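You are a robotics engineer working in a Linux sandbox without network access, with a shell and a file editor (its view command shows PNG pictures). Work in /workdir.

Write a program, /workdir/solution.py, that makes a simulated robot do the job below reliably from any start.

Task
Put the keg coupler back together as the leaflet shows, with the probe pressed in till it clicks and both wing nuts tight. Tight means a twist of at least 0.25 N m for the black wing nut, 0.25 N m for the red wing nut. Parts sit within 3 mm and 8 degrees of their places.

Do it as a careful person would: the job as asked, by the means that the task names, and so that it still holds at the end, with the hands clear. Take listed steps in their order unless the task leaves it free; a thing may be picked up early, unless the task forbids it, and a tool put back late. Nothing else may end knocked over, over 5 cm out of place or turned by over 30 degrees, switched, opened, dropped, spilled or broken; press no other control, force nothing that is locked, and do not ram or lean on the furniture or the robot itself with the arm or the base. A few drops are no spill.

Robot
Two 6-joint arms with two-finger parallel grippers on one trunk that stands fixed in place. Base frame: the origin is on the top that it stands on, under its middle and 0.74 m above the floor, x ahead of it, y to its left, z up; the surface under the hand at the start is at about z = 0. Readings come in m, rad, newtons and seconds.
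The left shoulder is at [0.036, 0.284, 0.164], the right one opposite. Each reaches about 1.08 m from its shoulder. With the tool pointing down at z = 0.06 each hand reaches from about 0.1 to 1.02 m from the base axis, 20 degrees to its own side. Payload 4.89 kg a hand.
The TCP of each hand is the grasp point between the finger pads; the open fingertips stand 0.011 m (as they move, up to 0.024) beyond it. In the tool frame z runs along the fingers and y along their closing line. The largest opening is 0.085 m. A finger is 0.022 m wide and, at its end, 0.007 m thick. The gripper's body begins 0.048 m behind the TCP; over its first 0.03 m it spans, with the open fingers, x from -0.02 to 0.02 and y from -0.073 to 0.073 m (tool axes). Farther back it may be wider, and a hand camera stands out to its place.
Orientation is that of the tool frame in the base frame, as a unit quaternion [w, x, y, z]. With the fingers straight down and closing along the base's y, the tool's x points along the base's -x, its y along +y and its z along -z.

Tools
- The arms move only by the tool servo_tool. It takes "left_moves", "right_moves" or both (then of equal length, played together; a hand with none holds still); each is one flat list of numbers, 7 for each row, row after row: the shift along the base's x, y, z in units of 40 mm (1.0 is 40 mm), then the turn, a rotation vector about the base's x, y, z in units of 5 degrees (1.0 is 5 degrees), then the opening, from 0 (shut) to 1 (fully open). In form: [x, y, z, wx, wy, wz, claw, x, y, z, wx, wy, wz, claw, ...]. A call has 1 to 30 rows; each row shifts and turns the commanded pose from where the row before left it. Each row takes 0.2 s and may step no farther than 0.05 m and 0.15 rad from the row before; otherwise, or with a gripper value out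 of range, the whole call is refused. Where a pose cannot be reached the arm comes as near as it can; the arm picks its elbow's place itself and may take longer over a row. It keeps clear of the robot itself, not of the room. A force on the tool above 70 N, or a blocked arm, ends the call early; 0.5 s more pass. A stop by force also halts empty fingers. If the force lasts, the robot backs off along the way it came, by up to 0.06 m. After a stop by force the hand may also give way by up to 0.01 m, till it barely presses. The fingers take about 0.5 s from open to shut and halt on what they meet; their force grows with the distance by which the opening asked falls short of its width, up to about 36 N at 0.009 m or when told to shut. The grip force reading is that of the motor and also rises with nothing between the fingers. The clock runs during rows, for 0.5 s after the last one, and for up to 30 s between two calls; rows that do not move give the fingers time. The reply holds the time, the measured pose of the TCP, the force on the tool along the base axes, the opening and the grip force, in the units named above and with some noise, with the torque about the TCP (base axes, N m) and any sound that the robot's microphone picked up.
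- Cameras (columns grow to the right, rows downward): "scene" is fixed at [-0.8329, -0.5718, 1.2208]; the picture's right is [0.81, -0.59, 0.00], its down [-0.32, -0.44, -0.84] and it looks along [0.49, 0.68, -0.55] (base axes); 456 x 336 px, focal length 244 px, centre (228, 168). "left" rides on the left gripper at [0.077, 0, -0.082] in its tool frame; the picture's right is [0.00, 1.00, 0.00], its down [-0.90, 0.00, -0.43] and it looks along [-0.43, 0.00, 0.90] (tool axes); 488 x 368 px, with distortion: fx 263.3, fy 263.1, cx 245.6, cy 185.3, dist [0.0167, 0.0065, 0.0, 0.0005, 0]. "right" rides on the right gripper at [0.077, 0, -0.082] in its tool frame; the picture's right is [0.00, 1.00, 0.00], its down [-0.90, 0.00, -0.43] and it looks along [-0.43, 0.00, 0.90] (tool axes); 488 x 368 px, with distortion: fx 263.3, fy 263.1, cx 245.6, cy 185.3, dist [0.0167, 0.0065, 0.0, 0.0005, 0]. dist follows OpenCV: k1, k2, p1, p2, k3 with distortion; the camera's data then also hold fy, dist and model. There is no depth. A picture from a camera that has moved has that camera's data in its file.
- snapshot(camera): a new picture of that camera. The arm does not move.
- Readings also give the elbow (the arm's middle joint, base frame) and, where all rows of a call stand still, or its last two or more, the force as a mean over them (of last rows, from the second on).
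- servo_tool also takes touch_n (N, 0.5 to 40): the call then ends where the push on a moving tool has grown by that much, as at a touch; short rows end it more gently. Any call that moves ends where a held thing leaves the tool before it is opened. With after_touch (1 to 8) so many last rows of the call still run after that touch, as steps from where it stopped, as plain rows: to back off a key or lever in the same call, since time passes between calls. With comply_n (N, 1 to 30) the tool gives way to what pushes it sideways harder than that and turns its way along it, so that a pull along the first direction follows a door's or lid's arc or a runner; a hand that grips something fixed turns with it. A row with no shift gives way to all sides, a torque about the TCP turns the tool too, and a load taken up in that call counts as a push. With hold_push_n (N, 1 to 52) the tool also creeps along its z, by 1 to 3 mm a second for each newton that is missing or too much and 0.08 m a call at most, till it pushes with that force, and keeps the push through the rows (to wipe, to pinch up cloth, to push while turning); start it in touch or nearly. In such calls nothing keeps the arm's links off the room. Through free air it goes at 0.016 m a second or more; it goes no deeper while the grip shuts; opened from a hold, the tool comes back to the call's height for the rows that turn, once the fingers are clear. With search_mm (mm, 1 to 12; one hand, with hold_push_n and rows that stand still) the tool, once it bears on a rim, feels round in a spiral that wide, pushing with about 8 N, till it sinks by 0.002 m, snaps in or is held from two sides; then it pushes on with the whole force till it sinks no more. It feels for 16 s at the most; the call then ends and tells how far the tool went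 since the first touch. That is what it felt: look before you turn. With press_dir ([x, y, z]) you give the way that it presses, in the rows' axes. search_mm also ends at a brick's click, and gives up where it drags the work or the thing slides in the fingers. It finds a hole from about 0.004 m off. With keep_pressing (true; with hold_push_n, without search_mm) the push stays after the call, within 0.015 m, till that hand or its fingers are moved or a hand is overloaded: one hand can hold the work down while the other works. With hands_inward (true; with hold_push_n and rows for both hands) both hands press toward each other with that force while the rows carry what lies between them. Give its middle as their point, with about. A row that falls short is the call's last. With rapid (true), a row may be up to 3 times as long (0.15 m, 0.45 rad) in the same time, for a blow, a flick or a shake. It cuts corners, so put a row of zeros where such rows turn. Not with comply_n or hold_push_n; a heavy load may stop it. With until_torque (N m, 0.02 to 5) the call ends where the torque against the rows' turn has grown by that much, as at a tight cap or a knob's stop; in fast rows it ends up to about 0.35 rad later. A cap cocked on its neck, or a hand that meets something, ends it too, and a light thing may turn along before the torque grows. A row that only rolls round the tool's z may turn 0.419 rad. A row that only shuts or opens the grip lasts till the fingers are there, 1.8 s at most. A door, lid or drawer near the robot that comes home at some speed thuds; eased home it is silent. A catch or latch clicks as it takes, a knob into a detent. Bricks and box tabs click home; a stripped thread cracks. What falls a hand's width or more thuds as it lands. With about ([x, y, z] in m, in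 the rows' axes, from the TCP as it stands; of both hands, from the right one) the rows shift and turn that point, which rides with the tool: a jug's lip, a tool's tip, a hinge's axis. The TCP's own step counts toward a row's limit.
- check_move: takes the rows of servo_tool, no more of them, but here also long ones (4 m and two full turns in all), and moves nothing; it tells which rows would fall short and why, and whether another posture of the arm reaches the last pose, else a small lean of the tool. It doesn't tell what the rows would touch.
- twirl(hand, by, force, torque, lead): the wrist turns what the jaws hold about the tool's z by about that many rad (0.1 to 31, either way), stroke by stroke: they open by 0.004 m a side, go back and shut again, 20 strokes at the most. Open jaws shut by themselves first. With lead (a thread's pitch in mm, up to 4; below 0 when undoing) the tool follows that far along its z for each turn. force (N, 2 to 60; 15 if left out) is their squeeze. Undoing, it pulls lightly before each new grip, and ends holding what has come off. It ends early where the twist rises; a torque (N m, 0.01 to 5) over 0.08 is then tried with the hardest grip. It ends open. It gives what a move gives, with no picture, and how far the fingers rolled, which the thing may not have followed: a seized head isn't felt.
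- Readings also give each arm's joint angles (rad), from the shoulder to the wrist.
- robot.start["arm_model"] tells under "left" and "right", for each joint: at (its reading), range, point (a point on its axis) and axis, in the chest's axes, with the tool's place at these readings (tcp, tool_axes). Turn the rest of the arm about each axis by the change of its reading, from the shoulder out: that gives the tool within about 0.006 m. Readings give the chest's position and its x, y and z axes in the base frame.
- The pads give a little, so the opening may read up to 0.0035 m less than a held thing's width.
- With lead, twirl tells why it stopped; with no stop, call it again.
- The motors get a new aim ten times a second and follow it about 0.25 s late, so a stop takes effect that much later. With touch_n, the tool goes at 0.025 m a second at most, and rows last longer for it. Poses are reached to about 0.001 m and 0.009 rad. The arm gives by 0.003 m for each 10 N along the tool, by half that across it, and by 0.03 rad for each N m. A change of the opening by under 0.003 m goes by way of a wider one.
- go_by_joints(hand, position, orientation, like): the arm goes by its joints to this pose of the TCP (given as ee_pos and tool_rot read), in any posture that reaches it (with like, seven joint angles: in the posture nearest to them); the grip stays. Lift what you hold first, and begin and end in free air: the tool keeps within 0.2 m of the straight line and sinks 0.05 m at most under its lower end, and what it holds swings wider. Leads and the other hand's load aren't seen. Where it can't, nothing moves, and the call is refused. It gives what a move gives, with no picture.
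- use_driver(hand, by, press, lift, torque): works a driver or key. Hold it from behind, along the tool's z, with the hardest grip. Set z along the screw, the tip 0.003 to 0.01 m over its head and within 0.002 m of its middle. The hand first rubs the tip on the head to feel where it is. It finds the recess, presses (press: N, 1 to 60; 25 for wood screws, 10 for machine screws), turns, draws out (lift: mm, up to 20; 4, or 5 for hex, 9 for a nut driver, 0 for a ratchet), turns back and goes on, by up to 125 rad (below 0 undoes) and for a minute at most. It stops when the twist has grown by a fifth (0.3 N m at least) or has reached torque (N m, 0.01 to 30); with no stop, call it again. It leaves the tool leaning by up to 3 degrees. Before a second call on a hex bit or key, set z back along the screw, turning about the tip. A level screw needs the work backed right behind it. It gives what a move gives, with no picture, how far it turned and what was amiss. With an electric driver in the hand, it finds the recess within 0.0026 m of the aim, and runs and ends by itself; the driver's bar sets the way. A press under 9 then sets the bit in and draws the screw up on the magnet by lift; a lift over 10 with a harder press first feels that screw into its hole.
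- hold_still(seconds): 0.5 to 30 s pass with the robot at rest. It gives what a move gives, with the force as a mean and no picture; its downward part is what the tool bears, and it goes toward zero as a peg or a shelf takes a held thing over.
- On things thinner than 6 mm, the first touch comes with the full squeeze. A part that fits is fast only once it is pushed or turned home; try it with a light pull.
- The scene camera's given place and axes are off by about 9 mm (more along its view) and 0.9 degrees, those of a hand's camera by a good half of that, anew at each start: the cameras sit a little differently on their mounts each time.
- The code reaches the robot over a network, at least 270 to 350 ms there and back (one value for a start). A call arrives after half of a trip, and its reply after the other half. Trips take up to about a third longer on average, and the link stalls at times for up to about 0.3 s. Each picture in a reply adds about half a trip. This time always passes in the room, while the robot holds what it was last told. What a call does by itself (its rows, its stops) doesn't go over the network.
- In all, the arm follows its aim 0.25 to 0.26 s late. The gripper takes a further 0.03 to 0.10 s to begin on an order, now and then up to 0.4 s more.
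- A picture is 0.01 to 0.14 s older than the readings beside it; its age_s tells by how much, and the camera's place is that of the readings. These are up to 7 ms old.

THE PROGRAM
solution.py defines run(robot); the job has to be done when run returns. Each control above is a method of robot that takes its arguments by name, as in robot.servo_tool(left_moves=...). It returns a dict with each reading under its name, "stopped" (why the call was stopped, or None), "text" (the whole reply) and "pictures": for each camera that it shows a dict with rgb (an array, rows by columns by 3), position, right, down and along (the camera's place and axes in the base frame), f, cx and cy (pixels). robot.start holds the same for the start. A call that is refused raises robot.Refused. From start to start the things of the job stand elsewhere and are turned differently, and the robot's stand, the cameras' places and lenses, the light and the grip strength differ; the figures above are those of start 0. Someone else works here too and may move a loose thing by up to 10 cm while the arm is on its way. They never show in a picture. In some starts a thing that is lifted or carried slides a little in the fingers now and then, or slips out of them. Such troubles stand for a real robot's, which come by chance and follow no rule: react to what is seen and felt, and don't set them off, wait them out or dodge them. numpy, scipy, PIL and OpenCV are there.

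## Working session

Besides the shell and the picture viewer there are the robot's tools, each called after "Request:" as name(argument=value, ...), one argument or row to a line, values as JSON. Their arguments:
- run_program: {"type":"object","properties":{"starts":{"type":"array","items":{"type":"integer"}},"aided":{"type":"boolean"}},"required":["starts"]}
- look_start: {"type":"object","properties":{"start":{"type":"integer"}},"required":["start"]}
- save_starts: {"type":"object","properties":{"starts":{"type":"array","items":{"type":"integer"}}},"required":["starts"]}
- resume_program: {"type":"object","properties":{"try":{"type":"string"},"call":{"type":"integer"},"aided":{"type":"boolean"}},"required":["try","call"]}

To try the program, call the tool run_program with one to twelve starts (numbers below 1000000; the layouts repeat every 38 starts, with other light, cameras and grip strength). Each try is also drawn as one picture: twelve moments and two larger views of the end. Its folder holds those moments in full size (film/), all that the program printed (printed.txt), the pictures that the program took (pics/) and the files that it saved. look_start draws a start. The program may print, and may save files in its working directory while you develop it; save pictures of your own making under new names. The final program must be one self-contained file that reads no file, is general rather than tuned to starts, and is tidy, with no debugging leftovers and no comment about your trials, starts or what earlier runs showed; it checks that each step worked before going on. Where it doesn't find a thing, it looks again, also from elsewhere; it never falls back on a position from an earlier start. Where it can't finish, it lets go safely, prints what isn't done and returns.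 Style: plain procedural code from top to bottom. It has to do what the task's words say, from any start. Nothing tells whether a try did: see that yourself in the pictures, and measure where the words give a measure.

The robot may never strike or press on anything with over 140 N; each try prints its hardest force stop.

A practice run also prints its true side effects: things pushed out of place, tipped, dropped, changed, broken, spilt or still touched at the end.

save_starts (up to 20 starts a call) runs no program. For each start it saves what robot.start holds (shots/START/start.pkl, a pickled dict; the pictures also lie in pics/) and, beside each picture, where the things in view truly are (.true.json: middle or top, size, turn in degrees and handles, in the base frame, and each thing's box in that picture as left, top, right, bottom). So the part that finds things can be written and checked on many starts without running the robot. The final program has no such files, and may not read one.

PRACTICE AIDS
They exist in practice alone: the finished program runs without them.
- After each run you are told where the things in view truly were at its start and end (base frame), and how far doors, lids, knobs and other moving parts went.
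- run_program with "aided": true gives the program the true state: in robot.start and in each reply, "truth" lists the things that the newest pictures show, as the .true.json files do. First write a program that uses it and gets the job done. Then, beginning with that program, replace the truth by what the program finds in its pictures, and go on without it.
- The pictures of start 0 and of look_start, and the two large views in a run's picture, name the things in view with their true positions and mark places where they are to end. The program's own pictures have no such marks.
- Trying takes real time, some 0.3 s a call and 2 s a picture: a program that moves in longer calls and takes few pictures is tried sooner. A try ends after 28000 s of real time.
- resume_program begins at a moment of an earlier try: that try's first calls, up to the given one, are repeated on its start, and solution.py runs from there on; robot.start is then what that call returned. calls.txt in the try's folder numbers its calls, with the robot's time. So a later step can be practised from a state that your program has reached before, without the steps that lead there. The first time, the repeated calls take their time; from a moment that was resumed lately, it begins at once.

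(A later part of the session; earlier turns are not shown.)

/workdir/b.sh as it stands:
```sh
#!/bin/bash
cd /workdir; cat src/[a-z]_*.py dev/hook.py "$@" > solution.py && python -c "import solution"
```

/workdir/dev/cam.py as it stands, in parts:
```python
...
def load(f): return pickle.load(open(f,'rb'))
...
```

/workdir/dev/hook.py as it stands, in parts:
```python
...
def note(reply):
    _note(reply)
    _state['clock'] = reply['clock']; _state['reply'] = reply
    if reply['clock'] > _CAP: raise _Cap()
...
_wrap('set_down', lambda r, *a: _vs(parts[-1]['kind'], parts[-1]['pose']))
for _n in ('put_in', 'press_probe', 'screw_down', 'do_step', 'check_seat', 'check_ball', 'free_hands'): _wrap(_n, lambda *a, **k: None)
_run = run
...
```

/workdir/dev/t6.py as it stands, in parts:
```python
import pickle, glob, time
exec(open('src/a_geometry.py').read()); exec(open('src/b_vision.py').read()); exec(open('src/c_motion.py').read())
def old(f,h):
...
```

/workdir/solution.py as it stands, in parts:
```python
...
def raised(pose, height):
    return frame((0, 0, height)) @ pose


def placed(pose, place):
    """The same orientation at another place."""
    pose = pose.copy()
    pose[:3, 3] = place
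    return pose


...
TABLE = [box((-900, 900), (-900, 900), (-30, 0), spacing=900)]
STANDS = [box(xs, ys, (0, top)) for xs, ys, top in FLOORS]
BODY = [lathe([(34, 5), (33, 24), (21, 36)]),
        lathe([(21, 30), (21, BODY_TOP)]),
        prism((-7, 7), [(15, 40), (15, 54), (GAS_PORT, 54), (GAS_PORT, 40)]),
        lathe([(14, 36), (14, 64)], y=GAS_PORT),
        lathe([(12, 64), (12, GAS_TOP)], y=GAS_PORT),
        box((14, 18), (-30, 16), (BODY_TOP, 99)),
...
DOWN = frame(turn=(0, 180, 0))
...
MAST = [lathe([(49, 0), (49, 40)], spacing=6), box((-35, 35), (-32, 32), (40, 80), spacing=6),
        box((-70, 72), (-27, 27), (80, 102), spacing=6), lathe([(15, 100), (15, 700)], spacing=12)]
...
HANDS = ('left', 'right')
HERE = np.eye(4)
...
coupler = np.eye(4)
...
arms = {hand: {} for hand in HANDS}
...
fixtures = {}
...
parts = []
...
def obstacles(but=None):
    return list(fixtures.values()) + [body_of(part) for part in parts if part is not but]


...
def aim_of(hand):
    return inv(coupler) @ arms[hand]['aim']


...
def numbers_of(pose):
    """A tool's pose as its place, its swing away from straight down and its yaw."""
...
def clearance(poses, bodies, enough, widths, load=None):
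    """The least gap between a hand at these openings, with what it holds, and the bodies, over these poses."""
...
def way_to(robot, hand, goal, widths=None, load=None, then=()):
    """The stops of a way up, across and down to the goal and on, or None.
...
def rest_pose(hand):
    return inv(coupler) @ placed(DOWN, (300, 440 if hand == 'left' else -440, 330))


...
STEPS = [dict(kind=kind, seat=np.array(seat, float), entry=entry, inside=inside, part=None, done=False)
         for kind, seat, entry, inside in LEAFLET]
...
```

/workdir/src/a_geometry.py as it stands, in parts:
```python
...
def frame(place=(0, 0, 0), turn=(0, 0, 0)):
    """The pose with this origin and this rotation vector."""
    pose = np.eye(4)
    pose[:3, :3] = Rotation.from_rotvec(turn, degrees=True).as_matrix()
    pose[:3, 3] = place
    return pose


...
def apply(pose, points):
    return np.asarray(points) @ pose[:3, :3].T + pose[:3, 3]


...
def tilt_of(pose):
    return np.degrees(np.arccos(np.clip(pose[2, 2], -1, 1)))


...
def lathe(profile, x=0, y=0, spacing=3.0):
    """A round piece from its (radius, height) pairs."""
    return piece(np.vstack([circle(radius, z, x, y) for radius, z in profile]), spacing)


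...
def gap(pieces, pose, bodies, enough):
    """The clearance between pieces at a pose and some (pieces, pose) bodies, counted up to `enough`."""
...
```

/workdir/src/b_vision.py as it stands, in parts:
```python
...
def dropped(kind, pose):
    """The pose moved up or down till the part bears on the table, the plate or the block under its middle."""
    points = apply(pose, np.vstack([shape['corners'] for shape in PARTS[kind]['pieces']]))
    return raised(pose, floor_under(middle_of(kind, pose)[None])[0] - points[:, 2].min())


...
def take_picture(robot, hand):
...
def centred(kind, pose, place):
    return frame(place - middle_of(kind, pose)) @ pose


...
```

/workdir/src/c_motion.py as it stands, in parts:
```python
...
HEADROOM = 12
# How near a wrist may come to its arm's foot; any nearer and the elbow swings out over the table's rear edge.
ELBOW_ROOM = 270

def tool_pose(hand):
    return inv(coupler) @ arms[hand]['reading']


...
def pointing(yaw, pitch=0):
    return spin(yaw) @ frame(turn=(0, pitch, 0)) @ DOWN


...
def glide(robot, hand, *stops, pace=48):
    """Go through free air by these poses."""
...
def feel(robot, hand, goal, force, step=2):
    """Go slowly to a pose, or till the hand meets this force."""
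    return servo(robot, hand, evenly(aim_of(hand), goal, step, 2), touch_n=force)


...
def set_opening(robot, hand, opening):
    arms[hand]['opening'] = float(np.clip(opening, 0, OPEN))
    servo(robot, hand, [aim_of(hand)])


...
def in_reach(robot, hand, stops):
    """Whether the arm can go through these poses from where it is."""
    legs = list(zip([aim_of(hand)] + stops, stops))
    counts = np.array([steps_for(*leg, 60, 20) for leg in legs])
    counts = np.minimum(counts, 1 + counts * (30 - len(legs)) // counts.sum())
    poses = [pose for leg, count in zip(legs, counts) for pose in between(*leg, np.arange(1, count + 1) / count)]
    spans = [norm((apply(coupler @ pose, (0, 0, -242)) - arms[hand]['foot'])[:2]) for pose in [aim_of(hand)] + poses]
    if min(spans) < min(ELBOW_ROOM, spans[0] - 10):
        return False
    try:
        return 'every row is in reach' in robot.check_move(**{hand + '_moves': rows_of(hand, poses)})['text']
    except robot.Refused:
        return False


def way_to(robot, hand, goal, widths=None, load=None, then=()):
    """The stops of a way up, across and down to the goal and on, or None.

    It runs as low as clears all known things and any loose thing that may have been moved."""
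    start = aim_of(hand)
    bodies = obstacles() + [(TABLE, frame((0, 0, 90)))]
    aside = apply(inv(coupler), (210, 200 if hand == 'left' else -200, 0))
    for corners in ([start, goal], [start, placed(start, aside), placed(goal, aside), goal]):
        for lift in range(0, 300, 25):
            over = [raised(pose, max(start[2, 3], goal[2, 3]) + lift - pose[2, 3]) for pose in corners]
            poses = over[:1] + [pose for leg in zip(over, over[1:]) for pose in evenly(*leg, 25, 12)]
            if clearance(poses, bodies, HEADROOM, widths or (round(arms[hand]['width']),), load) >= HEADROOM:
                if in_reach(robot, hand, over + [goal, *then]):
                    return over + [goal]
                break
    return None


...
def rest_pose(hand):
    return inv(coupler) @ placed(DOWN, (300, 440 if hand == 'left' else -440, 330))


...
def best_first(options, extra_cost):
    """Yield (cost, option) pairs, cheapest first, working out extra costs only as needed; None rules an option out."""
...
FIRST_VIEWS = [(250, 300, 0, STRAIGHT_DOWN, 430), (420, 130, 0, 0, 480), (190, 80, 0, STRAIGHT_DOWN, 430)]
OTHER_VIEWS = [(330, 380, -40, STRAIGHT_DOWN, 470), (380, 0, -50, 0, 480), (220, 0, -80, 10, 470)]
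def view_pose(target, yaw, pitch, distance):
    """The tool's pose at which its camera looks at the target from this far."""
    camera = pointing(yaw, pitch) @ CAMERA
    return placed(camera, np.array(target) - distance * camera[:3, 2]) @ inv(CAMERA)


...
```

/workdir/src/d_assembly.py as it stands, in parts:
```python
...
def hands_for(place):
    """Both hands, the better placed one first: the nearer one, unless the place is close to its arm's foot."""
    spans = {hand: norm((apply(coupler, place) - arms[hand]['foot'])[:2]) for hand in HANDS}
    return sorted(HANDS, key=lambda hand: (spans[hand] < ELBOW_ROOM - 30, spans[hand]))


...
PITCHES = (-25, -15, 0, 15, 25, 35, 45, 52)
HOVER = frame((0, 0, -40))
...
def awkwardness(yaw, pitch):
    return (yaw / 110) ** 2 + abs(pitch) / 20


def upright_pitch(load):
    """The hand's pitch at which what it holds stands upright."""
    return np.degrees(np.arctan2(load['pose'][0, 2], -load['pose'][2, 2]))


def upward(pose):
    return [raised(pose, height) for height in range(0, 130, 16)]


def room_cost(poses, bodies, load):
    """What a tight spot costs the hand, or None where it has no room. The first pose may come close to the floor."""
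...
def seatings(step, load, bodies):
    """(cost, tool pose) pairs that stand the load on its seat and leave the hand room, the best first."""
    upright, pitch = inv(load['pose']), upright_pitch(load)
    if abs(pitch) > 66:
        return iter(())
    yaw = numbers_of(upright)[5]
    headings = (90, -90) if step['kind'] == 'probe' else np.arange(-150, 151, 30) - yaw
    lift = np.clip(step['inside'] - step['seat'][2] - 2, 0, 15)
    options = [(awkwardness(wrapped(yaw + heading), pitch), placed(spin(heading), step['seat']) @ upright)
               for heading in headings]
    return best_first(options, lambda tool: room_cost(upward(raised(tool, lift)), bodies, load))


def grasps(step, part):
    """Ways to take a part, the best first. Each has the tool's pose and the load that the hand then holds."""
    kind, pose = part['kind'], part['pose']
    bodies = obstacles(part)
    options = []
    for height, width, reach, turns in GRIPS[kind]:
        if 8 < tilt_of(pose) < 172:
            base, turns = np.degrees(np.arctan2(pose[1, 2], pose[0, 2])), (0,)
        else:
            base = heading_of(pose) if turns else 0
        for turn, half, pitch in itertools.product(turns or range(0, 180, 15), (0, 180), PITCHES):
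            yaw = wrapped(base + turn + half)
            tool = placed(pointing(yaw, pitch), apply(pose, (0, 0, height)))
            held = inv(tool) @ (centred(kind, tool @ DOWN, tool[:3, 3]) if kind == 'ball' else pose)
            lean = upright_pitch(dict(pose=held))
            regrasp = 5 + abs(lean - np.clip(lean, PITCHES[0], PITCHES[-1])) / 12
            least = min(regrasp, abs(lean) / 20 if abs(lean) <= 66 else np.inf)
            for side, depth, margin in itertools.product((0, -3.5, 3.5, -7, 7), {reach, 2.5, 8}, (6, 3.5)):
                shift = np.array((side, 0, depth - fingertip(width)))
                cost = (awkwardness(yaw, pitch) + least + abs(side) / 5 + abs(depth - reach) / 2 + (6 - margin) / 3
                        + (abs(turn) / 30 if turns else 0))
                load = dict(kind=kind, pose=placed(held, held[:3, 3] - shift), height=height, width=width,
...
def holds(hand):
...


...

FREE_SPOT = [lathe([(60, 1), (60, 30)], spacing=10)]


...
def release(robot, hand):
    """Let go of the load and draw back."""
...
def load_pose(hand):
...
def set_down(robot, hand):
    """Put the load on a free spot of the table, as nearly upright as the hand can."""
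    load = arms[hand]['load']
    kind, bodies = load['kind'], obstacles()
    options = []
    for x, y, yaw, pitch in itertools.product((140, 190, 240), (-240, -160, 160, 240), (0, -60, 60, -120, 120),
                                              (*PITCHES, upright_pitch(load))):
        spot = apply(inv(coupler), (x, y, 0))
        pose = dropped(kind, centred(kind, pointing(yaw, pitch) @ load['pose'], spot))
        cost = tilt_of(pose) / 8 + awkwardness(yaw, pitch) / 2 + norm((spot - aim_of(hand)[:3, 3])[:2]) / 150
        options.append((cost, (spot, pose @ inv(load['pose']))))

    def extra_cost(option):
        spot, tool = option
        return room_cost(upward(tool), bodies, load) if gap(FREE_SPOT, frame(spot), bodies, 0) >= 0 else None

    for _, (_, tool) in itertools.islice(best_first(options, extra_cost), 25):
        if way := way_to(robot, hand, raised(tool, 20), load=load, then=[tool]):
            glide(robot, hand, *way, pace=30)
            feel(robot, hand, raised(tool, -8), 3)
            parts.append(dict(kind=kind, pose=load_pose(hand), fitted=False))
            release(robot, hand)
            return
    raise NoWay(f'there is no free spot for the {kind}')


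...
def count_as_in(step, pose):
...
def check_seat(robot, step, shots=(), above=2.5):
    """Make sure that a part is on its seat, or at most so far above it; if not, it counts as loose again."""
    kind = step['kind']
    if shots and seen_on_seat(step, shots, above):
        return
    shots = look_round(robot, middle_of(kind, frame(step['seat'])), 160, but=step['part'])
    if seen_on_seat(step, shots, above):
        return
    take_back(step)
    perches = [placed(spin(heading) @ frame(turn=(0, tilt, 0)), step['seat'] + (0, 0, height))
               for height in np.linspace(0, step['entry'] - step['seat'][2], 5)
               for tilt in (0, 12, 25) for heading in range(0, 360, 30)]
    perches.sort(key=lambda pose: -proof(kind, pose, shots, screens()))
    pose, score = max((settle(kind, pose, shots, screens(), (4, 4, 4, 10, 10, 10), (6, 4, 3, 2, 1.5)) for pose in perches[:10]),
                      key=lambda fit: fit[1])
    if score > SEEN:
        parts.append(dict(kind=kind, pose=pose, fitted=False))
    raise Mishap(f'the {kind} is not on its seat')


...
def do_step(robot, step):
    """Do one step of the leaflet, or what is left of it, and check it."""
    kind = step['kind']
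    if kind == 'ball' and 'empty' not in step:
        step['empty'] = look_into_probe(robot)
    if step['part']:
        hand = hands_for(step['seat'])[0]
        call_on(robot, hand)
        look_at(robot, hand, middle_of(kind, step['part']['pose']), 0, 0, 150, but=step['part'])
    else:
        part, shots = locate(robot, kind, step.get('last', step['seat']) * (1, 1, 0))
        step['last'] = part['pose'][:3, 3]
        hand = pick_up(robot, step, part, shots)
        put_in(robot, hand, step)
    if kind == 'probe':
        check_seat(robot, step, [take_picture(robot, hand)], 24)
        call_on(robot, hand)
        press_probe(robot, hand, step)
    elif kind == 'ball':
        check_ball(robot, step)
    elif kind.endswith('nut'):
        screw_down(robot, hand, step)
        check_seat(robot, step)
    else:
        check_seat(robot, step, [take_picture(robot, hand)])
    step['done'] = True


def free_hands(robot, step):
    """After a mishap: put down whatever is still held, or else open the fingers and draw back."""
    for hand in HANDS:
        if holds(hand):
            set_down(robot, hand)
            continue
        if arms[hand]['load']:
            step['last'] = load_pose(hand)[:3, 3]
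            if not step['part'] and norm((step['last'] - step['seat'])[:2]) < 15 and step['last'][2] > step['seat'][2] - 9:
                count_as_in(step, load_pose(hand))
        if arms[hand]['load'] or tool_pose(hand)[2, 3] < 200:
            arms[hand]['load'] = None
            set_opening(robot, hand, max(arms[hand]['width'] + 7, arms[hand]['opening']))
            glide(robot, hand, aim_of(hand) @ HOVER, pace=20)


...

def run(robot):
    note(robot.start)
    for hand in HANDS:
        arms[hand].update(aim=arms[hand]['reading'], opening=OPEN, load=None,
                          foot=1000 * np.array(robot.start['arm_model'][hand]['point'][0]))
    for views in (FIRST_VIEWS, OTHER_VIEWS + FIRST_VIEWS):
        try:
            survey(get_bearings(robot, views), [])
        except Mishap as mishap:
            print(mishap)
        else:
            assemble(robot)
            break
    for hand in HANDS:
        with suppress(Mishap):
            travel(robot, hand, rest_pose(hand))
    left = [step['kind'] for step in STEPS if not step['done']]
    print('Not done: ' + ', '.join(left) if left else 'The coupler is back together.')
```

```bash
cd /workdir && sed -i "s/placed(DOWN, (300, 440 if/placed(DOWN, (350, 440 if/" src/c_motion.py && python - <<'EOF'
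exec(open('dev/lib.py').read())
foot=np.array((60,420,0))
for x,y,yaw,pitch,d in FIRST_VIEWS+OTHER_VIEWS:
    p=view_pose((x,y,0),yaw,pitch,d); print(p[:3,3].round(), norm((apply(p,(0,0,-242))-foot)[:2]).round())
print(norm(np.array((350,440))-foot[:2]), norm(np.array((210,200))-foot[:2]))
EOF
```

```text
[284. 300. 323.] 350.0
[290. 130. 351.] 370.0
[224.  80. 323.] 433.0
[356. 358. 363.] 398.0
[297.  99. 351.] 399.0
[209.  63. 359.] 428.0
290.68883707497264 266.27053911388697
```

```bash
cd /workdir && sed -i "s/(210, 200 if hand == 'left' else -200, 0)/(220, 190 if hand == 'left' else -190, 0)/" src/c_motion.py && ./b.sh
```

```text
(no output)
```

Request:
run_program(
  starts=[1,2,4],
  aided=true,
)

```text
start 1: the program ran to its end; ended at 623 s after 254 calls; force stops 0; side effects: none; picture: runs/024_start1/film.png
truly, at the start (base frame, m): ball retainer middle [0.412, -0.303, 0.008], turned 118.0 degrees; brass tailpiece middle [0.387, -0.387, 0.018], turned -180.0 degrees; gas check valve middle [0.39, 0.159, 0.011], turned -170.0 degrees; coupler probe middle [0.12, -0.077, 0.04], turned 117.0 degrees; leaflet middle [0.617, -0.046, 0.133], turned -91.0 degrees
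truly, at the end (base frame, m): check ball middle [0.268, -0.239, 0.006], turned -107.0 degrees; ball retainer middle [0.412, -0.303, 0.008], turned 118.0 degrees; gas check valve middle [0.39, 0.159, 0.011], turned -170.0 degrees; brass tailpiece middle [0.235, 0.156, 0.018], turned 33.0 degrees; coupler probe middle [0.315, -0.01, 0.114], turned 90.0 degrees; black wing nut middle [0.195, 0.039, 0.012], turned -16.0 degrees; red wing nut middle [0.094, -0.148, 0.012], turned 106.0 degrees
the probe is not on its seat
no way is free for the right hand
no way is free for the right hand
no way is free for the right hand
no way is free for the right hand
no way is free for the right hand
no way is free for the right hand
no way is free for the right hand
no way is free for the right hand
no way is free for the right hand
no way is free for the right hand
no way is free for the right hand
no way is free for the right hand
no way is free for the right hand
no way is free for the right hand
no way is free for the right hand
Not done: probe, ball, retainer, tailpiece, black nut, valve, tailpiece, red nut

start 2: the program ran to its end; ended at 834 s after 709 calls; force stops 0; side effects: none; picture: runs/024_start2/film.png
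truly, at the start (base frame, m): brass tailpiece middle [0.379, -0.41, 0.018], turned -21.0 degrees; coupler probe middle [0.354, -0.237, 0.04], turned 28.0 degrees; red wing nut middle [0.433, -0.045, 0.012], turned -167.0 degrees; leaflet middle [0.603, -0.074, 0.133], turned -87.0 degrees
truly, at the end (base frame, m): 
the probe is not on its seat
the probe is nowhere to be seen
Not done: probe, ball, retainer, tailpiece, black nut, valve, tailpiece, red nut

start 4: the program ran to its end; ended at 475 s after 301 calls; force stops 0; side effects: none; picture: runs/024_start4/film.png
truly, at the start (base frame, m): leaflet middle [0.526, 0.052, 0.133], turned -93.0 degrees; spirit level middle [0.8, 0.1, 0.046], turned 90.0 degrees
truly, at the end (base frame, m): check ball middle [0.139, 0.158, 0.006], turned -76.0 degrees; gas check valve middle [0.076, 0.196, 0.011], turned 34.0 degrees; brass tailpiece middle [0.22, 0.06, 0.023], turned -63.0 degrees; coupler probe middle [0.265, 0.09, 0.086], turned -90.0 degrees; black wing nut middle [0.176, -0.012, 0.012], turned -74.0 degrees; red wing nut middle [0.119, 0.082, 0.012], turned -169.0 degrees; leaflet middle [0.526, 0.052, 0.133], turned -93.0 degrees
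the ball has to be taken in another grip
the ball has to be taken in another grip
the ball has to be taken in another grip
no way is free for the right hand
no way is free for the right hand
no way is free for the right hand
no way is free for the right hand
no way is free for the right hand
no way is free for the right hand
no way is free for the right hand
no way is free for the right hand
no way is free for the right hand
no way is free for the right hand
no way is free for the right hand
no way is free for the right hand
no way is free for the right hand
Not done: ball, retainer, tailpiece, black nut, valve, tailpiece, red nut
```

```bash
cd /workdir; for s in 1 2 4; do echo == $s; cut -c1-210 runs/024_start$s/log.txt | uniq -f1 | head -30; done
```

```text
== 1
  96 get_bearings [315.45  -9.74] real 101
 131 locate probe s15 0.73 mid [-194.   -66.7   40. ] T0 Y118 err [1.4 0.6 0. ] true T0 Y117 known 8 real 152
 136 reach_for right yaw 15 pitch 0 open 36 held [ 0.  -0.  14.1]
 149 pick_up w24.0 g22 held [ 0.6 -0.  82.3]
 155 regard_load s17 0.50 held [ 0.   0.1 82.4] yaw -13 mid [ -0.9   0.2 153.2] T0 Y90 err [ 1.6 -0.6  0.2] true T0 Y89
 162 servo [3]  asked foot [-0.2 -0.2 73. ] F[-1.  1. -2.] T-0.04 w24.0 []
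 167 seen_on_seat s18 NOT 0.55 foot 69.8 mid [  0.    0.  109.8] T0 Y90 err [ 0.5  0.3 -4.2] true T1 Y90
 179 seen_on_seat s20 NOT 0.41 foot 69.8 mid [  0.    0.  109.8] T0 Y2 err [ 0.5  0.3 -4.2] true T1 Y90
 179 MISHAP in check_seat : the probe is not on its seat s20
 197 MISHAP in locate : no way is free for the right hand s22
 224 MISHAP in locate : no way is free for the right hand s24
 251 MISHAP in locate : no way is free for the right hand s26
 282 MISHAP in locate : no way is free for the right hand s28
 310 MISHAP in locate : no way is free for the right hand s30
 337 MISHAP in locate : no way is free for the right hand s32
 365 MISHAP in locate : no way is free for the right hand s34
 397 MISHAP in locate : no way is free for the right hand s36
 427 MISHAP in locate : no way is free for the right hand s38
 457 MISHAP in locate : no way is free for the right hand s40
 487 MISHAP in locate : no way is free for the right hand s42
 517 MISHAP in locate : no way is free for the right hand s44
 545 MISHAP in locate : no way is free for the right hand s46
 574 MISHAP in locate : no way is free for the right hand s48
 603 MISHAP in locate : no way is free for the right hand s50
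 623 END real 773 0
== 2
 100 get_bearings [315.05 -59.72] real 102
 186 locate probe s19 0.60 mid [  39.1 -177.2   40. ] T0 Y31 err [0.2 0.1 0. ] true T0 Y28 known 8 real 219
 194 reach_for right yaw -30 pitch 0 open 36 held [ 0.   0.  14.1]
 208 pick_up w24.3 g41 held [-0.2  0.  82.7]
 214 regard_load s21 0.56 held [-0.7 -0.1 83.6] yaw 31 mid [  0.6   0.1 151.6] T0 Y88 err [ 0.7  0.3 -1.4] true T0 Y89
 221 servo [3]  asked foot [ 0.2 -0.4 72.5] F[-0.  1. -2.] T-0.02 w24.3 []
 226 seen_on_seat s22 NOT 0.62 foot 69.8 mid [  0.    0.  109.8] T0 Y90 err [ 0.1  0.3 -3.2] true T1 Y91
 240 seen_on_seat s24 NOT 0.59 foot 69.8 mid [  0.    0.  109.8] T0 Y79 err [ 0.1  0.3 -3.2] true T1 Y91
 240 MISHAP in check_seat : the probe is not on its seat s24
 799 MISHAP in locate : the probe is nowhere to be seen s64
 831 MISHAP in free_hands : the right hand fell short s64
 833 END real 1533 0
== 4
 106 get_bearings [265.11  90.1 ] real 106
 136 locate probe s15 0.64 mid [108.4  74.2  40. ] T0 Y98 err [ 0.5 -0.7  0. ] true T0 Y-82 known 8 real 153
 142 reach_for left yaw 0 pitch 0 open 36 held [ 0.   0.  14.1]
 155 pick_up w24.1 g34 held [ 1.3  0.  81.5]
 160 regard_load s17 0.60 held [ 0.1  0.2 82.9] yaw -8 mid [  0.5   0.  150.8] T1 Y92 err [ 1.6 -0.9 -1.2] true T1 Y-89
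 165 servo [3]  asked foot [-0.7  0.5 89.3] F[-0.  0. -1.] T0.01 w24.2 []
 170 servo [6, 4, [0, 0, -1]] it sank and bears again, or is held from two sides foot [ 0.6  0.2 64.5] F[-1. -0.  0.] T-0.02 w24.2 []
 175 seen_on_seat s18 ok 0.70 foot 65.9 mid [  0.    0.  105.9] T0 Y91 err [ 0.1  0.1 -0.1] true T1 Y-89
 193 servo [34]  asked tcp [  1.2   0.2 124.2] F[0. 1. 2.] T0.01 w24.3 ['heard: snap']
 220 locate ball s21 0.74 mid [-158.2 -172.7    5.9] T0 Y0 err [ 0.9  0.4 -0.1] true T0 Y-135 known 8 real 248
 241 reach_for right yaw 0 pitch 0 open 24 held [ 0.   0.  20.5]
 254 pick_up w12.0 g35 held [-0.1 -0.  26.4]
 254 MISHAP in put_in : the ball has to be taken in another grip s22
 254 MISHAP in set_down : there is no free spot for the ball s22
 307 locate ball s26 0.74 mid [-159.  -172.9    5.9] T0 Y0 err [ 1.2  0.2 -0.1] true T5 Y-135 known 8 real 383
 326 reach_for right yaw 0 pitch 0 open 24 held [ 0.   0.  20.5]
 332 servo [6] None foot [-158.6 -172.7   -0.5] F[ 0. -0. -0.] T-0.01 w24.2 []
 339 pick_up w11.9 g35 held [ 0.1  0.  25.9]
 339 MISHAP in put_in : the ball has to be taken in another grip s27
 339 MISHAP in set_down : there is no free spot for the ball s27
 394 locate ball s31 0.73 mid [-158.6 -172.2    5.9] T0 Y0 err [ 0.5 -0.1 -0.1] true T5 Y-135 known 8 real 493
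 417 reach_for right yaw 0 pitch 0 open 24 held [ 0.   0.  20.5]
 422 servo [6] None foot [-158.7 -171.3    1.2] F[0. 1. 0.] T0.00 w24.1 []
 430 pick_up w12.3 g35 held [ 0.1  0.  27.1]
 430 MISHAP in put_in : the ball has to be taken in another grip s32
 447 servo [3]  asked foot [-125.5   68.8   -0.3] F[0. 0. 0.] T0.01 w12.3 []
 450 set_down mid [-125.4   68.8    5.6] T0 Y60 err [ 33.7 240.8  -0.4] true T5 Y-135
 450 MISHAP in locate : no way is free for the right hand s32
 460 MISHAP in free_hands : the right hand fell short s32
 468 MISHAP in locate : no way is free for the right hand s32
```

```bash
cd /workdir && awk '$2>245 && $2<262' runs/024_start4/calls.txt | tr '\n' '|'; echo; awk '$2>176 && $2<204' runs/024_start1/calls.txt | tr '\n' '|'; echo; cat > dev/mkresume.py <<'EOF'
# usage: mkresume.py run shotnumber body.py : solution.py = src + hook + saved state + body (defines go(robot))
import sys,pickle,base64,glob,zlib
s=pickle.load(open('runs/%s/s%03d.pkl'%(sys.argv[1],int(sys.argv[2])),'rb'))
st={k:s[k] for k in ('arms','coupler','parts','leaflet')}
out=''.join(open(f).read() for f in sorted(glob.glob('src/[a-z]_*.py')))+open('dev/hook.py').read()
out+='''
import base64 as _b, zlib as _z
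def _restore(robot):
    s = _pk.loads(_z.decompress(_b.b64decode(%r)))
    arms.update(s['arms']); coupler[:] = s['coupler']; parts[:] = s['parts']
    fixtures.update(table=(TABLE, HERE), station=(STANDS + BODY, HERE), leaflet=s['leaflet'], mast=(MAST, inv(coupler)))
    for step, part in zip(STEPS, [p for p in parts if p['fitted']]): step.update(part=part, done=True)
    global _CAP
    _CAP += robot.start['clock']
    note(robot.start)
    for hand in HANDS: arms[hand].update(aim=arms[hand]['reading'], foot=np.array((60, 420 if hand == 'left' else -420, 0.)))
'''%base64.b64encode(zlib.compress(pickle.dumps(st)))
out+=open(sys.argv[3]).read()+'''
def _run(robot):
    _restore(robot); go(robot)
'''
open('solution.py','w').write(out)
EOF
cat > dev/r1.py <<'EOF'
def go(robot):
    hand='right'
    print(aim_of(hand)[:3,3].round(), arms[hand]['reading'][:3,3].round(), numbers_of(aim_of(hand))[3:].round(), np.round(robot.start['right_joint angles'],2))
    cm=robot.check_move
    class R:
        Refused=robot.Refused
        def check_move(self,**k):
            r=cm(**k); print('CM',len(k['right_moves'])//7,r['text'][:420].replace('\n','/')); return r
    print(bool(way_to(R(),hand,placed(DOWN,(0,0,175)))))
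    print(bool(way_to(R(),hand,rest_pose(hand))))
    print([round(float(clearance([raised(aim_of(hand),h)],obstacles(),50,(round(arms[hand]['width']),)))) for h in range(0,400,50)])
EOF
python dev/mkresume.py 024_start4 22 dev/r1.py
```

```text
120 246.3 s servo_tool|121 248.0 s servo_tool|122 249.7 s servo_tool|123 251.4 s servo_tool|124 254.2 s servo_tool|125 255.3 s check_move|126 255.8 s check_move|127 256.6 s check_move|128 257.3 s check_move|129 257.8 s check_move|130 258.5 s check_move|131 259.0 s check_move|132 259.6 s check_move|133 260.1 s check_move|134 260.6 s check_move|135 261.1 s check_move|136 261.6 s check_move|
98 178.0 s servo_tool|99 179.3 s hold_still|100 179.6 s snapshot|101 184.2 s servo_tool|102 186.4 s servo_tool|103 186.7 s check_move|104 190.2 s servo_tool|105 191.4 s hold_still|106 191.8 s snapshot|107 192.2 s check_move|108 195.9 s servo_tool|109 197.2 s hold_still|110 197.5 s snapshot|
```

Request:
resume_program(
  try="024_start4",
  call=124,
)

```text
start 4: the program ran to its end; ended at 255 s after 1 calls; force stops 0; side effects: cp ball is still touched; picture: runs/025_start4/film.png
truly, at the start (base frame, m): leaflet middle [0.526, 0.052, 0.133], turned -93.0 degrees; spirit level middle [0.8, 0.1, 0.046], turned 90.0 degrees
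truly, at the end (base frame, m): check ball middle [0.107, -0.082, 0.046], turned -135.0 degrees; ball retainer middle [0.132, -0.162, 0.008], turned -153.0 degrees; brass tailpiece middle [0.22, 0.06, 0.023], turned -63.0 degrees; black wing nut middle [0.176, -0.012, 0.012], turned -74.0 degrees; leaflet middle [0.526, 0.052, 0.133], turned -93.0 degrees
[-158. -172.   66.] [107. -82.  66.] [0. 0. 0.] [ 1.03 -0.15  0.    2.5   2.35  1.57  1.02]
CM 7 every row is in reach
True
False
[18, 27, 41, 44, 44, 44, 44, 44]
```

```bash
cd /workdir && cat > dev/ed.py <<'EOF'
def edit(p,*pairs):
    s=open(p).read()
    for a,b in pairs:
        assert s.count(a)==1,(p,s.count(a),a)
        s=s.replace(a,b)
    open(p,'w').write(s)
def between(p,a,b,new):
    s=open(p).read(); i=s.index(a); j=s.index(b,i) if b else len(s)
    open(p,'w').write(s[:i]+new+s[j:])
A,B,C,D,H='src/a_geometry.py','src/b_vision.py','src/c_motion.py','src/d_assembly.py','dev/hook.py'
EOF
python - <<'EOF'
exec(open('dev/ed.py').read())
edit(C,("ELBOW_ROOM = 270","ELBOW_ROOM = 250"),("(350, 440 if","(360, 440 if"),
("(220, 190 if hand == 'left' else -190, 0)","(250, 170 if hand == 'left' else -170, 0)"),
("""        for lift in range(0, 300, 25):
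            over = [raised(pose, max(start[2, 3], goal[2, 3]) + lift - pose[2, 3]) for pose in corners]
""","""        for height in np.arange(min(start[2, 3], goal[2, 3]), 480, 25):
            over = [raised(pose, max(0, height - pose[2, 3])) for pose in corners]
"""))
edit(D,("np.clip(step['inside'] - step['seat'][2] - 2, 0, 15)","max(0, step['inside'] - step['seat'][2] - 2)"),
("[take_picture(robot, hand)], 24)","[take_picture(robot, hand)], 34)"),
("""FREE_SPOT = [lathe([(60, 1), (60, 30)], spacing=10)]
""","""FREE_SPOT = [lathe([(40, 1), (40, 30)], spacing=10)]
"""),
("""               for height in np.linspace(0, step['entry'] - step['seat'][2], 5)
               for tilt in (0, 12, 25) for heading in range(0, 360, 30)]""",
"""               for height in np.arange(0, step['entry'] - step['seat'][2] + 4, 4)
               for tilt in (0, 12, 25) for heading in range(0, 360, 15)]"""),
("ELBOW_ROOM - 30, spans","ELBOW_ROOM, spans"))
between(D,"    options = []\n    for x, y, yaw, pitch in itertools.product((140","    for _, (_, tool) in",
'''    options = []
    for spot in apply(inv(coupler), [(x, y, 0) for x in range(140, 400, 40) for y in range(-360, 361, 60)]):
        room = gap(FREE_SPOT, frame(spot), bodies, 25)
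        if room > 0 and hands_for(spot)[0] == hand:
            for yaw, pitch in itertools.product((0, -60, 60, -120, 120), (*PITCHES, upright_pitch(load))):
                pose = dropped(kind, centred(kind, pointing(yaw, pitch) @ load['pose'], spot))
                cost = (tilt_of(pose) / 8 + awkwardness(yaw, pitch) / 2 + norm((spot - aim_of(hand)[:3, 3])[:2]) / 150
                        - room / 10)
                options.append((cost, pose @ inv(load['pose'])))
''')
edit(D,("    for _, (_, tool) in itertools.islice(best_first(options, extra_cost), 25):",
"    for _, tool in itertools.islice(best_first(options, lambda tool: room_cost(upward(tool), bodies, load)), 60):"))
between(D,"def free_hands","def run(robot)",
'''def free_hand(robot, hand, step):
    """After a mishap: put down whatever is still held, or else open the fingers and draw back."""
    if holds(hand):
        set_down(robot, hand)
        return
    if arms[hand]['load']:
        step['last'] = load_pose(hand)[:3, 3]
        if not step['part'] and norm((step['last'] - step['seat'])[:2]) < 15 and step['last'][2] > step['seat'][2] - 9:
            count_as_in(step, load_pose(hand))
        arms[hand]['load'] = None
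    widths = (round(arms[hand]['width']),)
    if clearance([tool_pose(hand)], obstacles(), HEADROOM, widths) < HEADROOM:
        set_opening(robot, hand, max(arms[hand]['width'] + 7, arms[hand]['opening']))
        glide(robot, hand, aim_of(hand) @ HOVER, pace=20)


def let_go(robot, hand):
    """Lower the load where it is till it bears on something, and let go."""
    feel(robot, hand, raised(aim_of(hand), -load_pose(hand)[2, 3] - 20), 3, step=4)
    release(robot, hand)


def assemble(robot):
    """Work through the leaflet; a step that goes wrong is tried again from how things then are."""
    for _ in range(16):
        try:
            while left := [step for step in STEPS if not step['done']]:
                do_step(robot, left[0])
            return
        except Lost as mishap:
            print(mishap)
            return
        except Mishap as mishap:
            print(mishap)
        for hand in HANDS:
            with suppress(Mishap):
                free_hand(robot, hand, left[0])
            with suppress(Mishap):
                if arms[hand]['load']:
                    let_go(robot, hand)


''')
edit(H,("'free_hands')","'free_hand', 'travel')"))
EOF
sed -n '/^def set_down/,/^def over_seat/p' src/d_assembly.py; ./b.sh
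```

```text
def set_down(robot, hand):
    """Put the load on a free spot of the table, as nearly upright as the hand can."""
    load = arms[hand]['load']
    kind, bodies = load['kind'], obstacles()
    options = []
    for spot in apply(inv(coupler), [(x, y, 0) for x in range(140, 400, 40) for y in range(-360, 361, 60)]):
        room = gap(FREE_SPOT, frame(spot), bodies, 25)
        if room > 0 and hands_for(spot)[0] == hand:
            for yaw, pitch in itertools.product((0, -60, 60, -120, 120), (*PITCHES, upright_pitch(load))):
                pose = dropped(kind, centred(kind, pointing(yaw, pitch) @ load['pose'], spot))
                cost = (tilt_of(pose) / 8 + awkwardness(yaw, pitch) / 2 + norm((spot - aim_of(hand)[:3, 3])[:2]) / 150
                        - room / 10)
                options.append((cost, pose @ inv(load['pose'])))
    for _, tool in itertools.islice(best_first(options, lambda tool: room_cost(upward(tool), bodies, load)), 60):
        if way := way_to(robot, hand, raised(tool, 20), load=load, then=[tool]):
            glide(robot, hand, *way, pace=30)
            feel(robot, hand, raised(tool, -8), 3)
            parts.append(dict(kind=kind, pose=load_pose(hand), fitted=False))
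            release(robot, hand)
            return
    raise NoWay(f'there is no free spot for the {kind}')


def over_seat(hand, step, height):
```

Request:
run_program(
  starts=[1,2,4],
  aided=true,
)

```text
start 1: the program ran to its end; ended at 1290 s after 1308 calls; force stops 0; side effects: none; picture: runs/026_start1/film.png
truly, at the start (base frame, m): ball retainer middle [0.412, -0.303, 0.008], turned 118.0 degrees; brass tailpiece middle [0.387, -0.387, 0.018], turned -180.0 degrees; gas check valve middle [0.39, 0.159, 0.011], turned -170.0 degrees; coupler probe middle [0.12, -0.077, 0.04], turned 117.0 degrees; leaflet middle [0.617, -0.046, 0.133], turned -91.0 degrees
truly, at the end (base frame, m): gas check valve middle [0.39, 0.159, 0.011], turned -170.0 degrees; red wing nut middle [0.094, -0.148, 0.012], turned 106.0 degrees
the left hand stopped: stopped in row 4 (left hand): the held thing left the tool; the commanded pose is now the measured one
the right hand stopped: stopped in row 22 (right hand): the held thing left the tool; the commanded pose is now the measured one
the black nut is not on its seat
no way is free for the right hand
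no way is free for the right hand
no way is free for the right hand
no way is free for the right hand
no way is free for the right hand
no way is free for the right hand
no way is free for the right hand
no way is free for the right hand
no way is free for the right hand
no way is free for the right hand
no way is free for the right hand
no way is free for the right hand
no way is free for the right hand
Not done: black nut, valve, tailpiece, red nut

start 2: the program ran to its end; ended at 602 s after 379 calls; force stops 0; side effects: none; picture: runs/026_start2/film.png
truly, at the start (base frame, m): brass tailpiece middle [0.379, -0.41, 0.018], turned -21.0 degrees; coupler probe middle [0.354, -0.237, 0.04], turned 28.0 degrees; red wing nut middle [0.433, -0.045, 0.012], turned -167.0 degrees; leaflet middle [0.603, -0.074, 0.133], turned -87.0 degrees
truly, at the end (base frame, m): ball retainer middle [0.414, -0.218, 0.018], turned -145.0 degrees; brass tailpiece middle [0.4, -0.2, 0.018], turned 35.0 degrees; coupler probe middle [0.435, -0.248, 0.018], turned 35.0 degrees; black wing nut middle [0.41, -0.213, 0.018], turned 35.0 degrees; red wing nut middle [0.433, -0.045, 0.012], turned -167.0 degrees
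the right hand fell short
the right hand fell short
the right hand fell short
the right hand fell short
the right hand fell short
the right hand fell short
the right hand fell short
the right hand fell short
the right hand fell short
the right hand fell short
the right hand fell short
the right hand fell short
the right hand fell short
the right hand fell short
the right hand fell short
the right hand fell short
Not done: black nut, valve, tailpiece, red nut

start 4: the program ran to its end; ended at 1306 s after 1253 calls; force stops 0; side effects: none; picture: runs/026_start4/film.png
truly, at the start (base frame, m): leaflet middle [0.526, 0.052, 0.133], turned -93.0 degrees; spirit level middle [0.8, 0.1, 0.046], turned 90.0 degrees
truly, at the end (base frame, m): 
the black nut is no longer where it was
the left hand fell short
the black nut is not on its seat
no way is free for the right hand
no way is free for the right hand
no way is free for the right hand
no way is free for the right hand
no way is free for the right hand
no way is free for the right hand
no way is free for the right hand
no way is free for the right hand
no way is free for the right hand
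no way is free for the right hand
no way is free for the right hand
no way is free for the right hand
no way is free for the right hand
Not done: black nut, valve, tailpiece, red nut
```

```bash
cd /workdir; for s in 1 2 4; do echo == $s; cut -c1-190 runs/026_start$s/log.txt | uniq -f1 | grep -v "regard_load\|reach_for\|no way is free\|MISHAP in travel" | sed -n '6,$p' | head -34; done
```

```text
== 1
 171 servo [34]  asked tcp [ -0.1  -0.1 123.9] F[ 0. -0.  1.] T0.02 w24.8 ['heard: snap']
 189 locate ball s21 0.73 mid [ -46.9 -228.9    5.9] T0 Y0 err [ 0.6  0.3 -0.1] true T0 Y-107 known 8 real 188
 207 pick_up w11.9 g23 held [ 0.4 -0.  26.4]
 218 servo [3]  asked foot [ -0.1  -0.6 124.5] F[ 0. -1.  0.] T-0.03 w11.9 []
 235 locate retainer s26 0.73 mid [  97.2 -293.2    7.5] T0 Y0 err [ 0.8  0.2 -0.5] true T0 Y118 known 8 real 232
 252 pick_up w19.8 g21 held [-0.1  0.  33.7]
 264 servo [3]  asked foot [  0.1   0.6 123.7] F[ 0.  0. -0.] T0.00 w19.8 []
 270 servo [6, 4, [0, 0, -1]] it sank and bears again, or is held from two sides foot [  2.2  -0.2 117. ] F[0. 0. 0.] T0.02 w19.7 []
 275 seen_on_seat s29 NOT 0.68 foot 117.5 mid [  0.   0. 125.] T0 Y0 err [-0.7  0.3  2. ] true T1 Y112
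 284 seen_on_seat s31 ok 0.70 foot 115.8 mid [  0.    0.  123.3] T0 Y0 err [-0.7  0.3  0.3] true T1 Y112
 298 locate tailpiece s33 0.66 mid [-80.4 166.   18.5] T0 Y0 err [-0.3  0.1  0.5] true T0 Y33 known 8 real 287
 315 pick_up w10.7 g22 held [-0.5  0.  39.1]
 326 servo [3]  asked foot [  0.3  -0.3 127.3] F[ 0. -0.  1.] T0.01 w10.7 []
 330 seen_on_seat s36 ok 0.68 foot 127.3 mid [  0.    0.  145.8] T0 Y0 err [0.3 0.3 0.8] true T1 Y33
 340 locate black nut s38 0.62 mid [-120.4   48.6   12. ] T0 Y164 err [-0.1 -0.3 -0. ] true T0 Y-16 known 8 real 328
 358 pick_up w34.0 g22 held [ 0.6  0.  27.1]
 374 servo [3]  asked foot [ -0.4  -0.3 121.6] F[1. 1. 0.] T0.02 w34.0 []
 379 seen_on_seat s41 ok 0.54 foot 120.6 mid [  0.    0.  132.6] T0 Y1 err [ 1.3  0.3 -2.4] true T1 Y0
 396 stroke 15..-165 ended -165 snug 0
 397 seen_on_seat s42 ok 0.51 foot 120.8 mid [  0.    0.  132.8] T0 Y1 err [-0.7  0.3 -1.2] true T1 Y-180
 415 stroke 15..-165 ended -165 snug 0
 417 seen_on_seat s43 ok 0.47 foot 120.4 mid [  0.    0.  132.4] T0 Y1 err [ 0.3  0.3 -0.6] true T0 Y1
 435 stroke 15..-165 ended -165 snug 0
 436 seen_on_seat s44 ok 0.51 foot 118.5 mid [  0.    0.  130.5] T0 Y0 err [-0.7  0.3 -1.5] true T1 Y-180
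 455 stroke 15..-165 ended -165 snug 0
 456 seen_on_seat s45 ok 0.49 foot 117.9 mid [  0.    0.  129.9] T0 Y0 err [-0.7  0.3 -1.1] true T0 Y0
 475 stroke 15..-165 ended -165 snug 0
 476 seen_on_seat s46 ok 0.49 foot 117.8 mid [  0.    0.  129.8] T0 Y1 err [ 0.3  0.3 -0.2] true T0 Y-180
 495 stroke 15..-165 ended -165 snug 0
 496 seen_on_seat s47 ok 0.47 foot 117.0 mid [  0.   0. 129.] T0 Y0 err [ 0.3  0.3 -0. ] true T0 Y0
 508 servo [5, 0.18] the torque grew by the amount asked tcp [  0.2   0.1 146.6] F[-1. -1.  0.] T-0.07 w33.3 []
 512 stroke 12..-165 ended -4 snug 1
 513 seen_on_seat s48 ok 0.54 foot 117.0 mid [  0.   0. 129.] T0 Y165 err [ 0.3  0.3 -0. ] true T0 Y-15
 516 servo [] the held thing left the tool tcp [ -0.   -0.4 216.9] F[-0.  0.  0.] T0.00 w0.1 []
== 2
 197 servo [34]  asked tcp [ -0.1   0.1 124. ] F[-1.  0.  2.] T-0.03 w24.4 ['heard: snap']
 217 locate ball s21 0.78 mid [ -52.1 -196.9    5.9] T0 Y0 err [ 0.1  0.3 -0.1] true T0 Y140 known 8 real 227
 235 pick_up w11.9 g35 held [ 0.5  0.  25.8]
 246 servo [3]  asked foot [  0.2  -0.2 123.8] F[ 0. -0. -0.] T0.03 w11.9 []
 286 locate retainer s26 0.75 mid [-102.9 -182.8    7.5] T0 Y0 err [ 0.3  0.3 -0.5] true T0 Y154 known 8 real 288
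 336 pick_up w19.6 g41 held [-2.9 -0.  31.9]
 347 servo [3]  asked foot [  0.   -0.  119.4] F[-0. -1.  1.] T0.00 w19.6 []
 352 seen_on_seat s29 ok 0.74 foot 115.8 mid [  0.    0.  123.3] T0 Y0 err [-0.9  0.2  0.3] true T0 Y156
 362 locate tailpiece s31 0.57 mid [  63.2 -350.2   18.5] T0 Y0 err [-0.5  0.1  0.5] true T0 Y-21 known 8 real 388
 381 pick_up w10.7 g43 held [-0.5 -0.  40.3]
 393 servo [3]  asked foot [  0.2   0.5 126.6] F[0. 0. 0.] T0.00 w10.7 []
 398 seen_on_seat s34 ok 0.65 foot 127.3 mid [  0.    0.  145.8] T0 Y0 err [ 0.1 -0.8  0.8] true T0 Y-20
 408 locate black nut s36 0.76 mid [-121.6   42.1   12. ] T0 Y131 err [-0.5  0.3  0. ] true T0 Y-50 known 8 real 427
 428 pick_up w33.9 g40 held [ 0.4  0.  29.1]
 445 servo [3]  asked foot [  0.5  -0.  120.2] F[ 1. -0.  1.] T0.00 w33.9 []
 450 seen_on_seat s39 ok 0.53 foot 120.7 mid [  0.    0.  132.7] T0 Y0 err [ 0.1  0.2 -2.3] true T0 Y0
 473 stroke 165..-105 ended -105 snug 0
 474 seen_on_seat s40 ok 0.54 foot 119.8 mid [  0.    0.  131.8] T0 Y90 err [ 0.1  0.2 -1.2] true T0 Y89
 494 stroke 102..-105 ended -105 snug 0
 495 seen_on_seat s41 ok 0.55 foot 118.2 mid [  0.    0.  130.2] T0 Y62 err [ 0.1  0.2 -1.8] true T0 Y-118
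 513 stroke 75..-105 ended -105 snug 0
 514 seen_on_seat s42 ok 0.53 foot 117.3 mid [  0.    0.  129.3] T0 Y61 err [ 0.1  0.2 -1.7] true T0 Y62
 532 stroke 75..-105 ended -105 snug 0
 534 seen_on_seat s43 ok 0.55 foot 117.0 mid [  0.   0. 129.] T0 Y61 err [ 0.1  0.2 -1. ] true T0 Y-118
 551 stroke 75..-105 ended -105 snug 0
 553 seen_on_seat s44 ok 0.54 foot 117.0 mid [  0.   0. 129.] T0 Y61 err [ 0.1  0.2 -0. ] true T0 Y61
 566 servo [5, 0.18] the torque grew by the amount asked tcp [  0.1  -0.1 146.3] F[-1.  0.  1.] T-0.19 w32.9 []
 570 stroke 75..-105 ended -2 snug 1
 571 seen_on_seat s45 ok 0.50 foot 117.0 mid [  0.   0. 129.] T0 Y164 err [ 0.1  0.2 -0. ] true T0 Y-16
 576 servo [] None tcp [-36.5  -8.  205.9] F[-6.  4. 26.] T0.05 w10.3 ['heard: pop']
 578 MISHAP in tighten : the right hand fell short s45
 581 MISHAP in do_step : the right hand fell short s45
 602 END real 649 4
== 4
 175 servo [34]  asked tcp [  1.3   0.  124.2] F[ 2. -2.  2.] T-0.01 w24.6 ['heard: snap']
 198 locate ball s21 0.73 mid [-158.3 -172.6    5.9] T0 Y0 err [ 0.8  0.6 -0.1] true T0 Y-135 known 8 real 197
 217 pick_up w12.2 g34 held [-0.8 -0.  27.2]
 229 servo [3]  asked foot [ -0.6  -0.7 123.1] F[-0. -0.  0.] T0.01 w12.2 []
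 258 locate retainer s26 0.72 mid [-132.4 -251.9    7.5] T0 Y0 err [ 0.7  0.3 -0.5] true T0 Y-153 known 8 real 250
 276 pick_up w20.0 g36 held [ 0.3 -0.  32.1]
 288 servo [3]  asked foot [  1.1   0.5 119. ] F[ 0. -0.  1.] T0.00 w19.7 []
 293 seen_on_seat s29 ok 0.68 foot 116.1 mid [  0.    0.  123.6] T0 Y0 err [0.2 0.2 0.6] true T0 Y-158
 304 locate tailpiece s31 0.53 mid [  41.9 -401.8   18.5] T0 Y0 err [-0.1  0.4  0.5] true T0 Y174 known 8 real 293
 323 pick_up w10.7 g35 held [ 0.4 -0.  40.4]
 336 servo [3]  asked foot [ -0.6  -0.  126.1] F[-0.  0.  1.] T-0.01 w10.7 []
 342 seen_on_seat s34 ok 0.60 foot 126.8 mid [  0.    0.  145.3] T0 Y-0 err [0.2 0.2 0.3] true T0 Y173
 353 locate black nut s36 0.60 mid [ -88.6 -102.1   12. ] T0 Y106 err [0.6 0.1 0. ] true T0 Y-74 known 8 real 343
 362 MISHAP in pick_up : the black nut is no longer where it was s37
 393 locate black nut s41 0.74 mid [-90.1 -16.2  12. ] T0 Y115 err [ 0.1 -0.  -0. ] true T0 Y-65 known 8 real 385
 420 pick_up w33.1 g34 held [ 1.2  0.  27.9]
 438 servo [3]  asked foot [ -0.1  -0.4 121.6] F[-2. -1. -2.] T0.01 w33.1 []
 443 seen_on_seat s44 ok 0.55 foot 120.9 mid [  0.    0.  132.9] T0 Y165 err [ 1.2  0.2 -2.1] true T1 Y-15
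 461 stroke 0..-165 ended -165 snug 0
 462 seen_on_seat s45 ok 0.49 foot 120.7 mid [  0.    0.  132.7] T0 Y-0 err [ 0.2  0.2 -1.3] true T0 Y179
 481 stroke 12..-165 ended -165 snug 0
 483 seen_on_seat s46 ok 0.49 foot 120.2 mid [  0.    0.  132.2] T0 Y2 err [-0.8  0.2 -0.8] true T1 Y2
 501 stroke 15..-165 ended -165 snug 0
 502 seen_on_seat s47 ok 0.50 foot 118.7 mid [  0.    0.  130.7] T0 Y1 err [ 0.2  0.2 -1.3] true T0 Y-179
 522 stroke 15..-165 ended -165 snug 0
 523 seen_on_seat s48 ok 0.51 foot 118.0 mid [  0.   0. 130.] T0 Y1 err [ 0.2  0.2 -1. ] true T0 Y1
 543 stroke 15..-165 ended -165 snug 0
 544 seen_on_seat s49 ok 0.51 foot 117.7 mid [  0.    0.  129.7] T0 Y0 err [ 0.2  0.2 -0.3] true T0 Y-180
 564 stroke 12..-165 ended -165 snug 0
 565 seen_on_seat s50 ok 0.54 foot 117.0 mid [  0.   0. 129.] T0 Y3 err [0.2 0.2 0. ] true T0 Y3
 578 servo [5, 0.18] the torque grew by the amount asked tcp [  0.4  -0.3 146.2] F[1. 0. 0.] T-0.16 w32.5 []
 582 stroke 15..-165 ended -19 snug 1
 584 seen_on_seat s51 ok 0.52 foot 117.0 mid [  0.   0. 129.] T0 Y147 err [ 0.2  0.2 -0. ] true T0 Y-33
 589 servo [] None tcp [-38.9   0.9 204.3] F[-6.  6. 25.] T0.13 w10.8 ['heard: pop']
```

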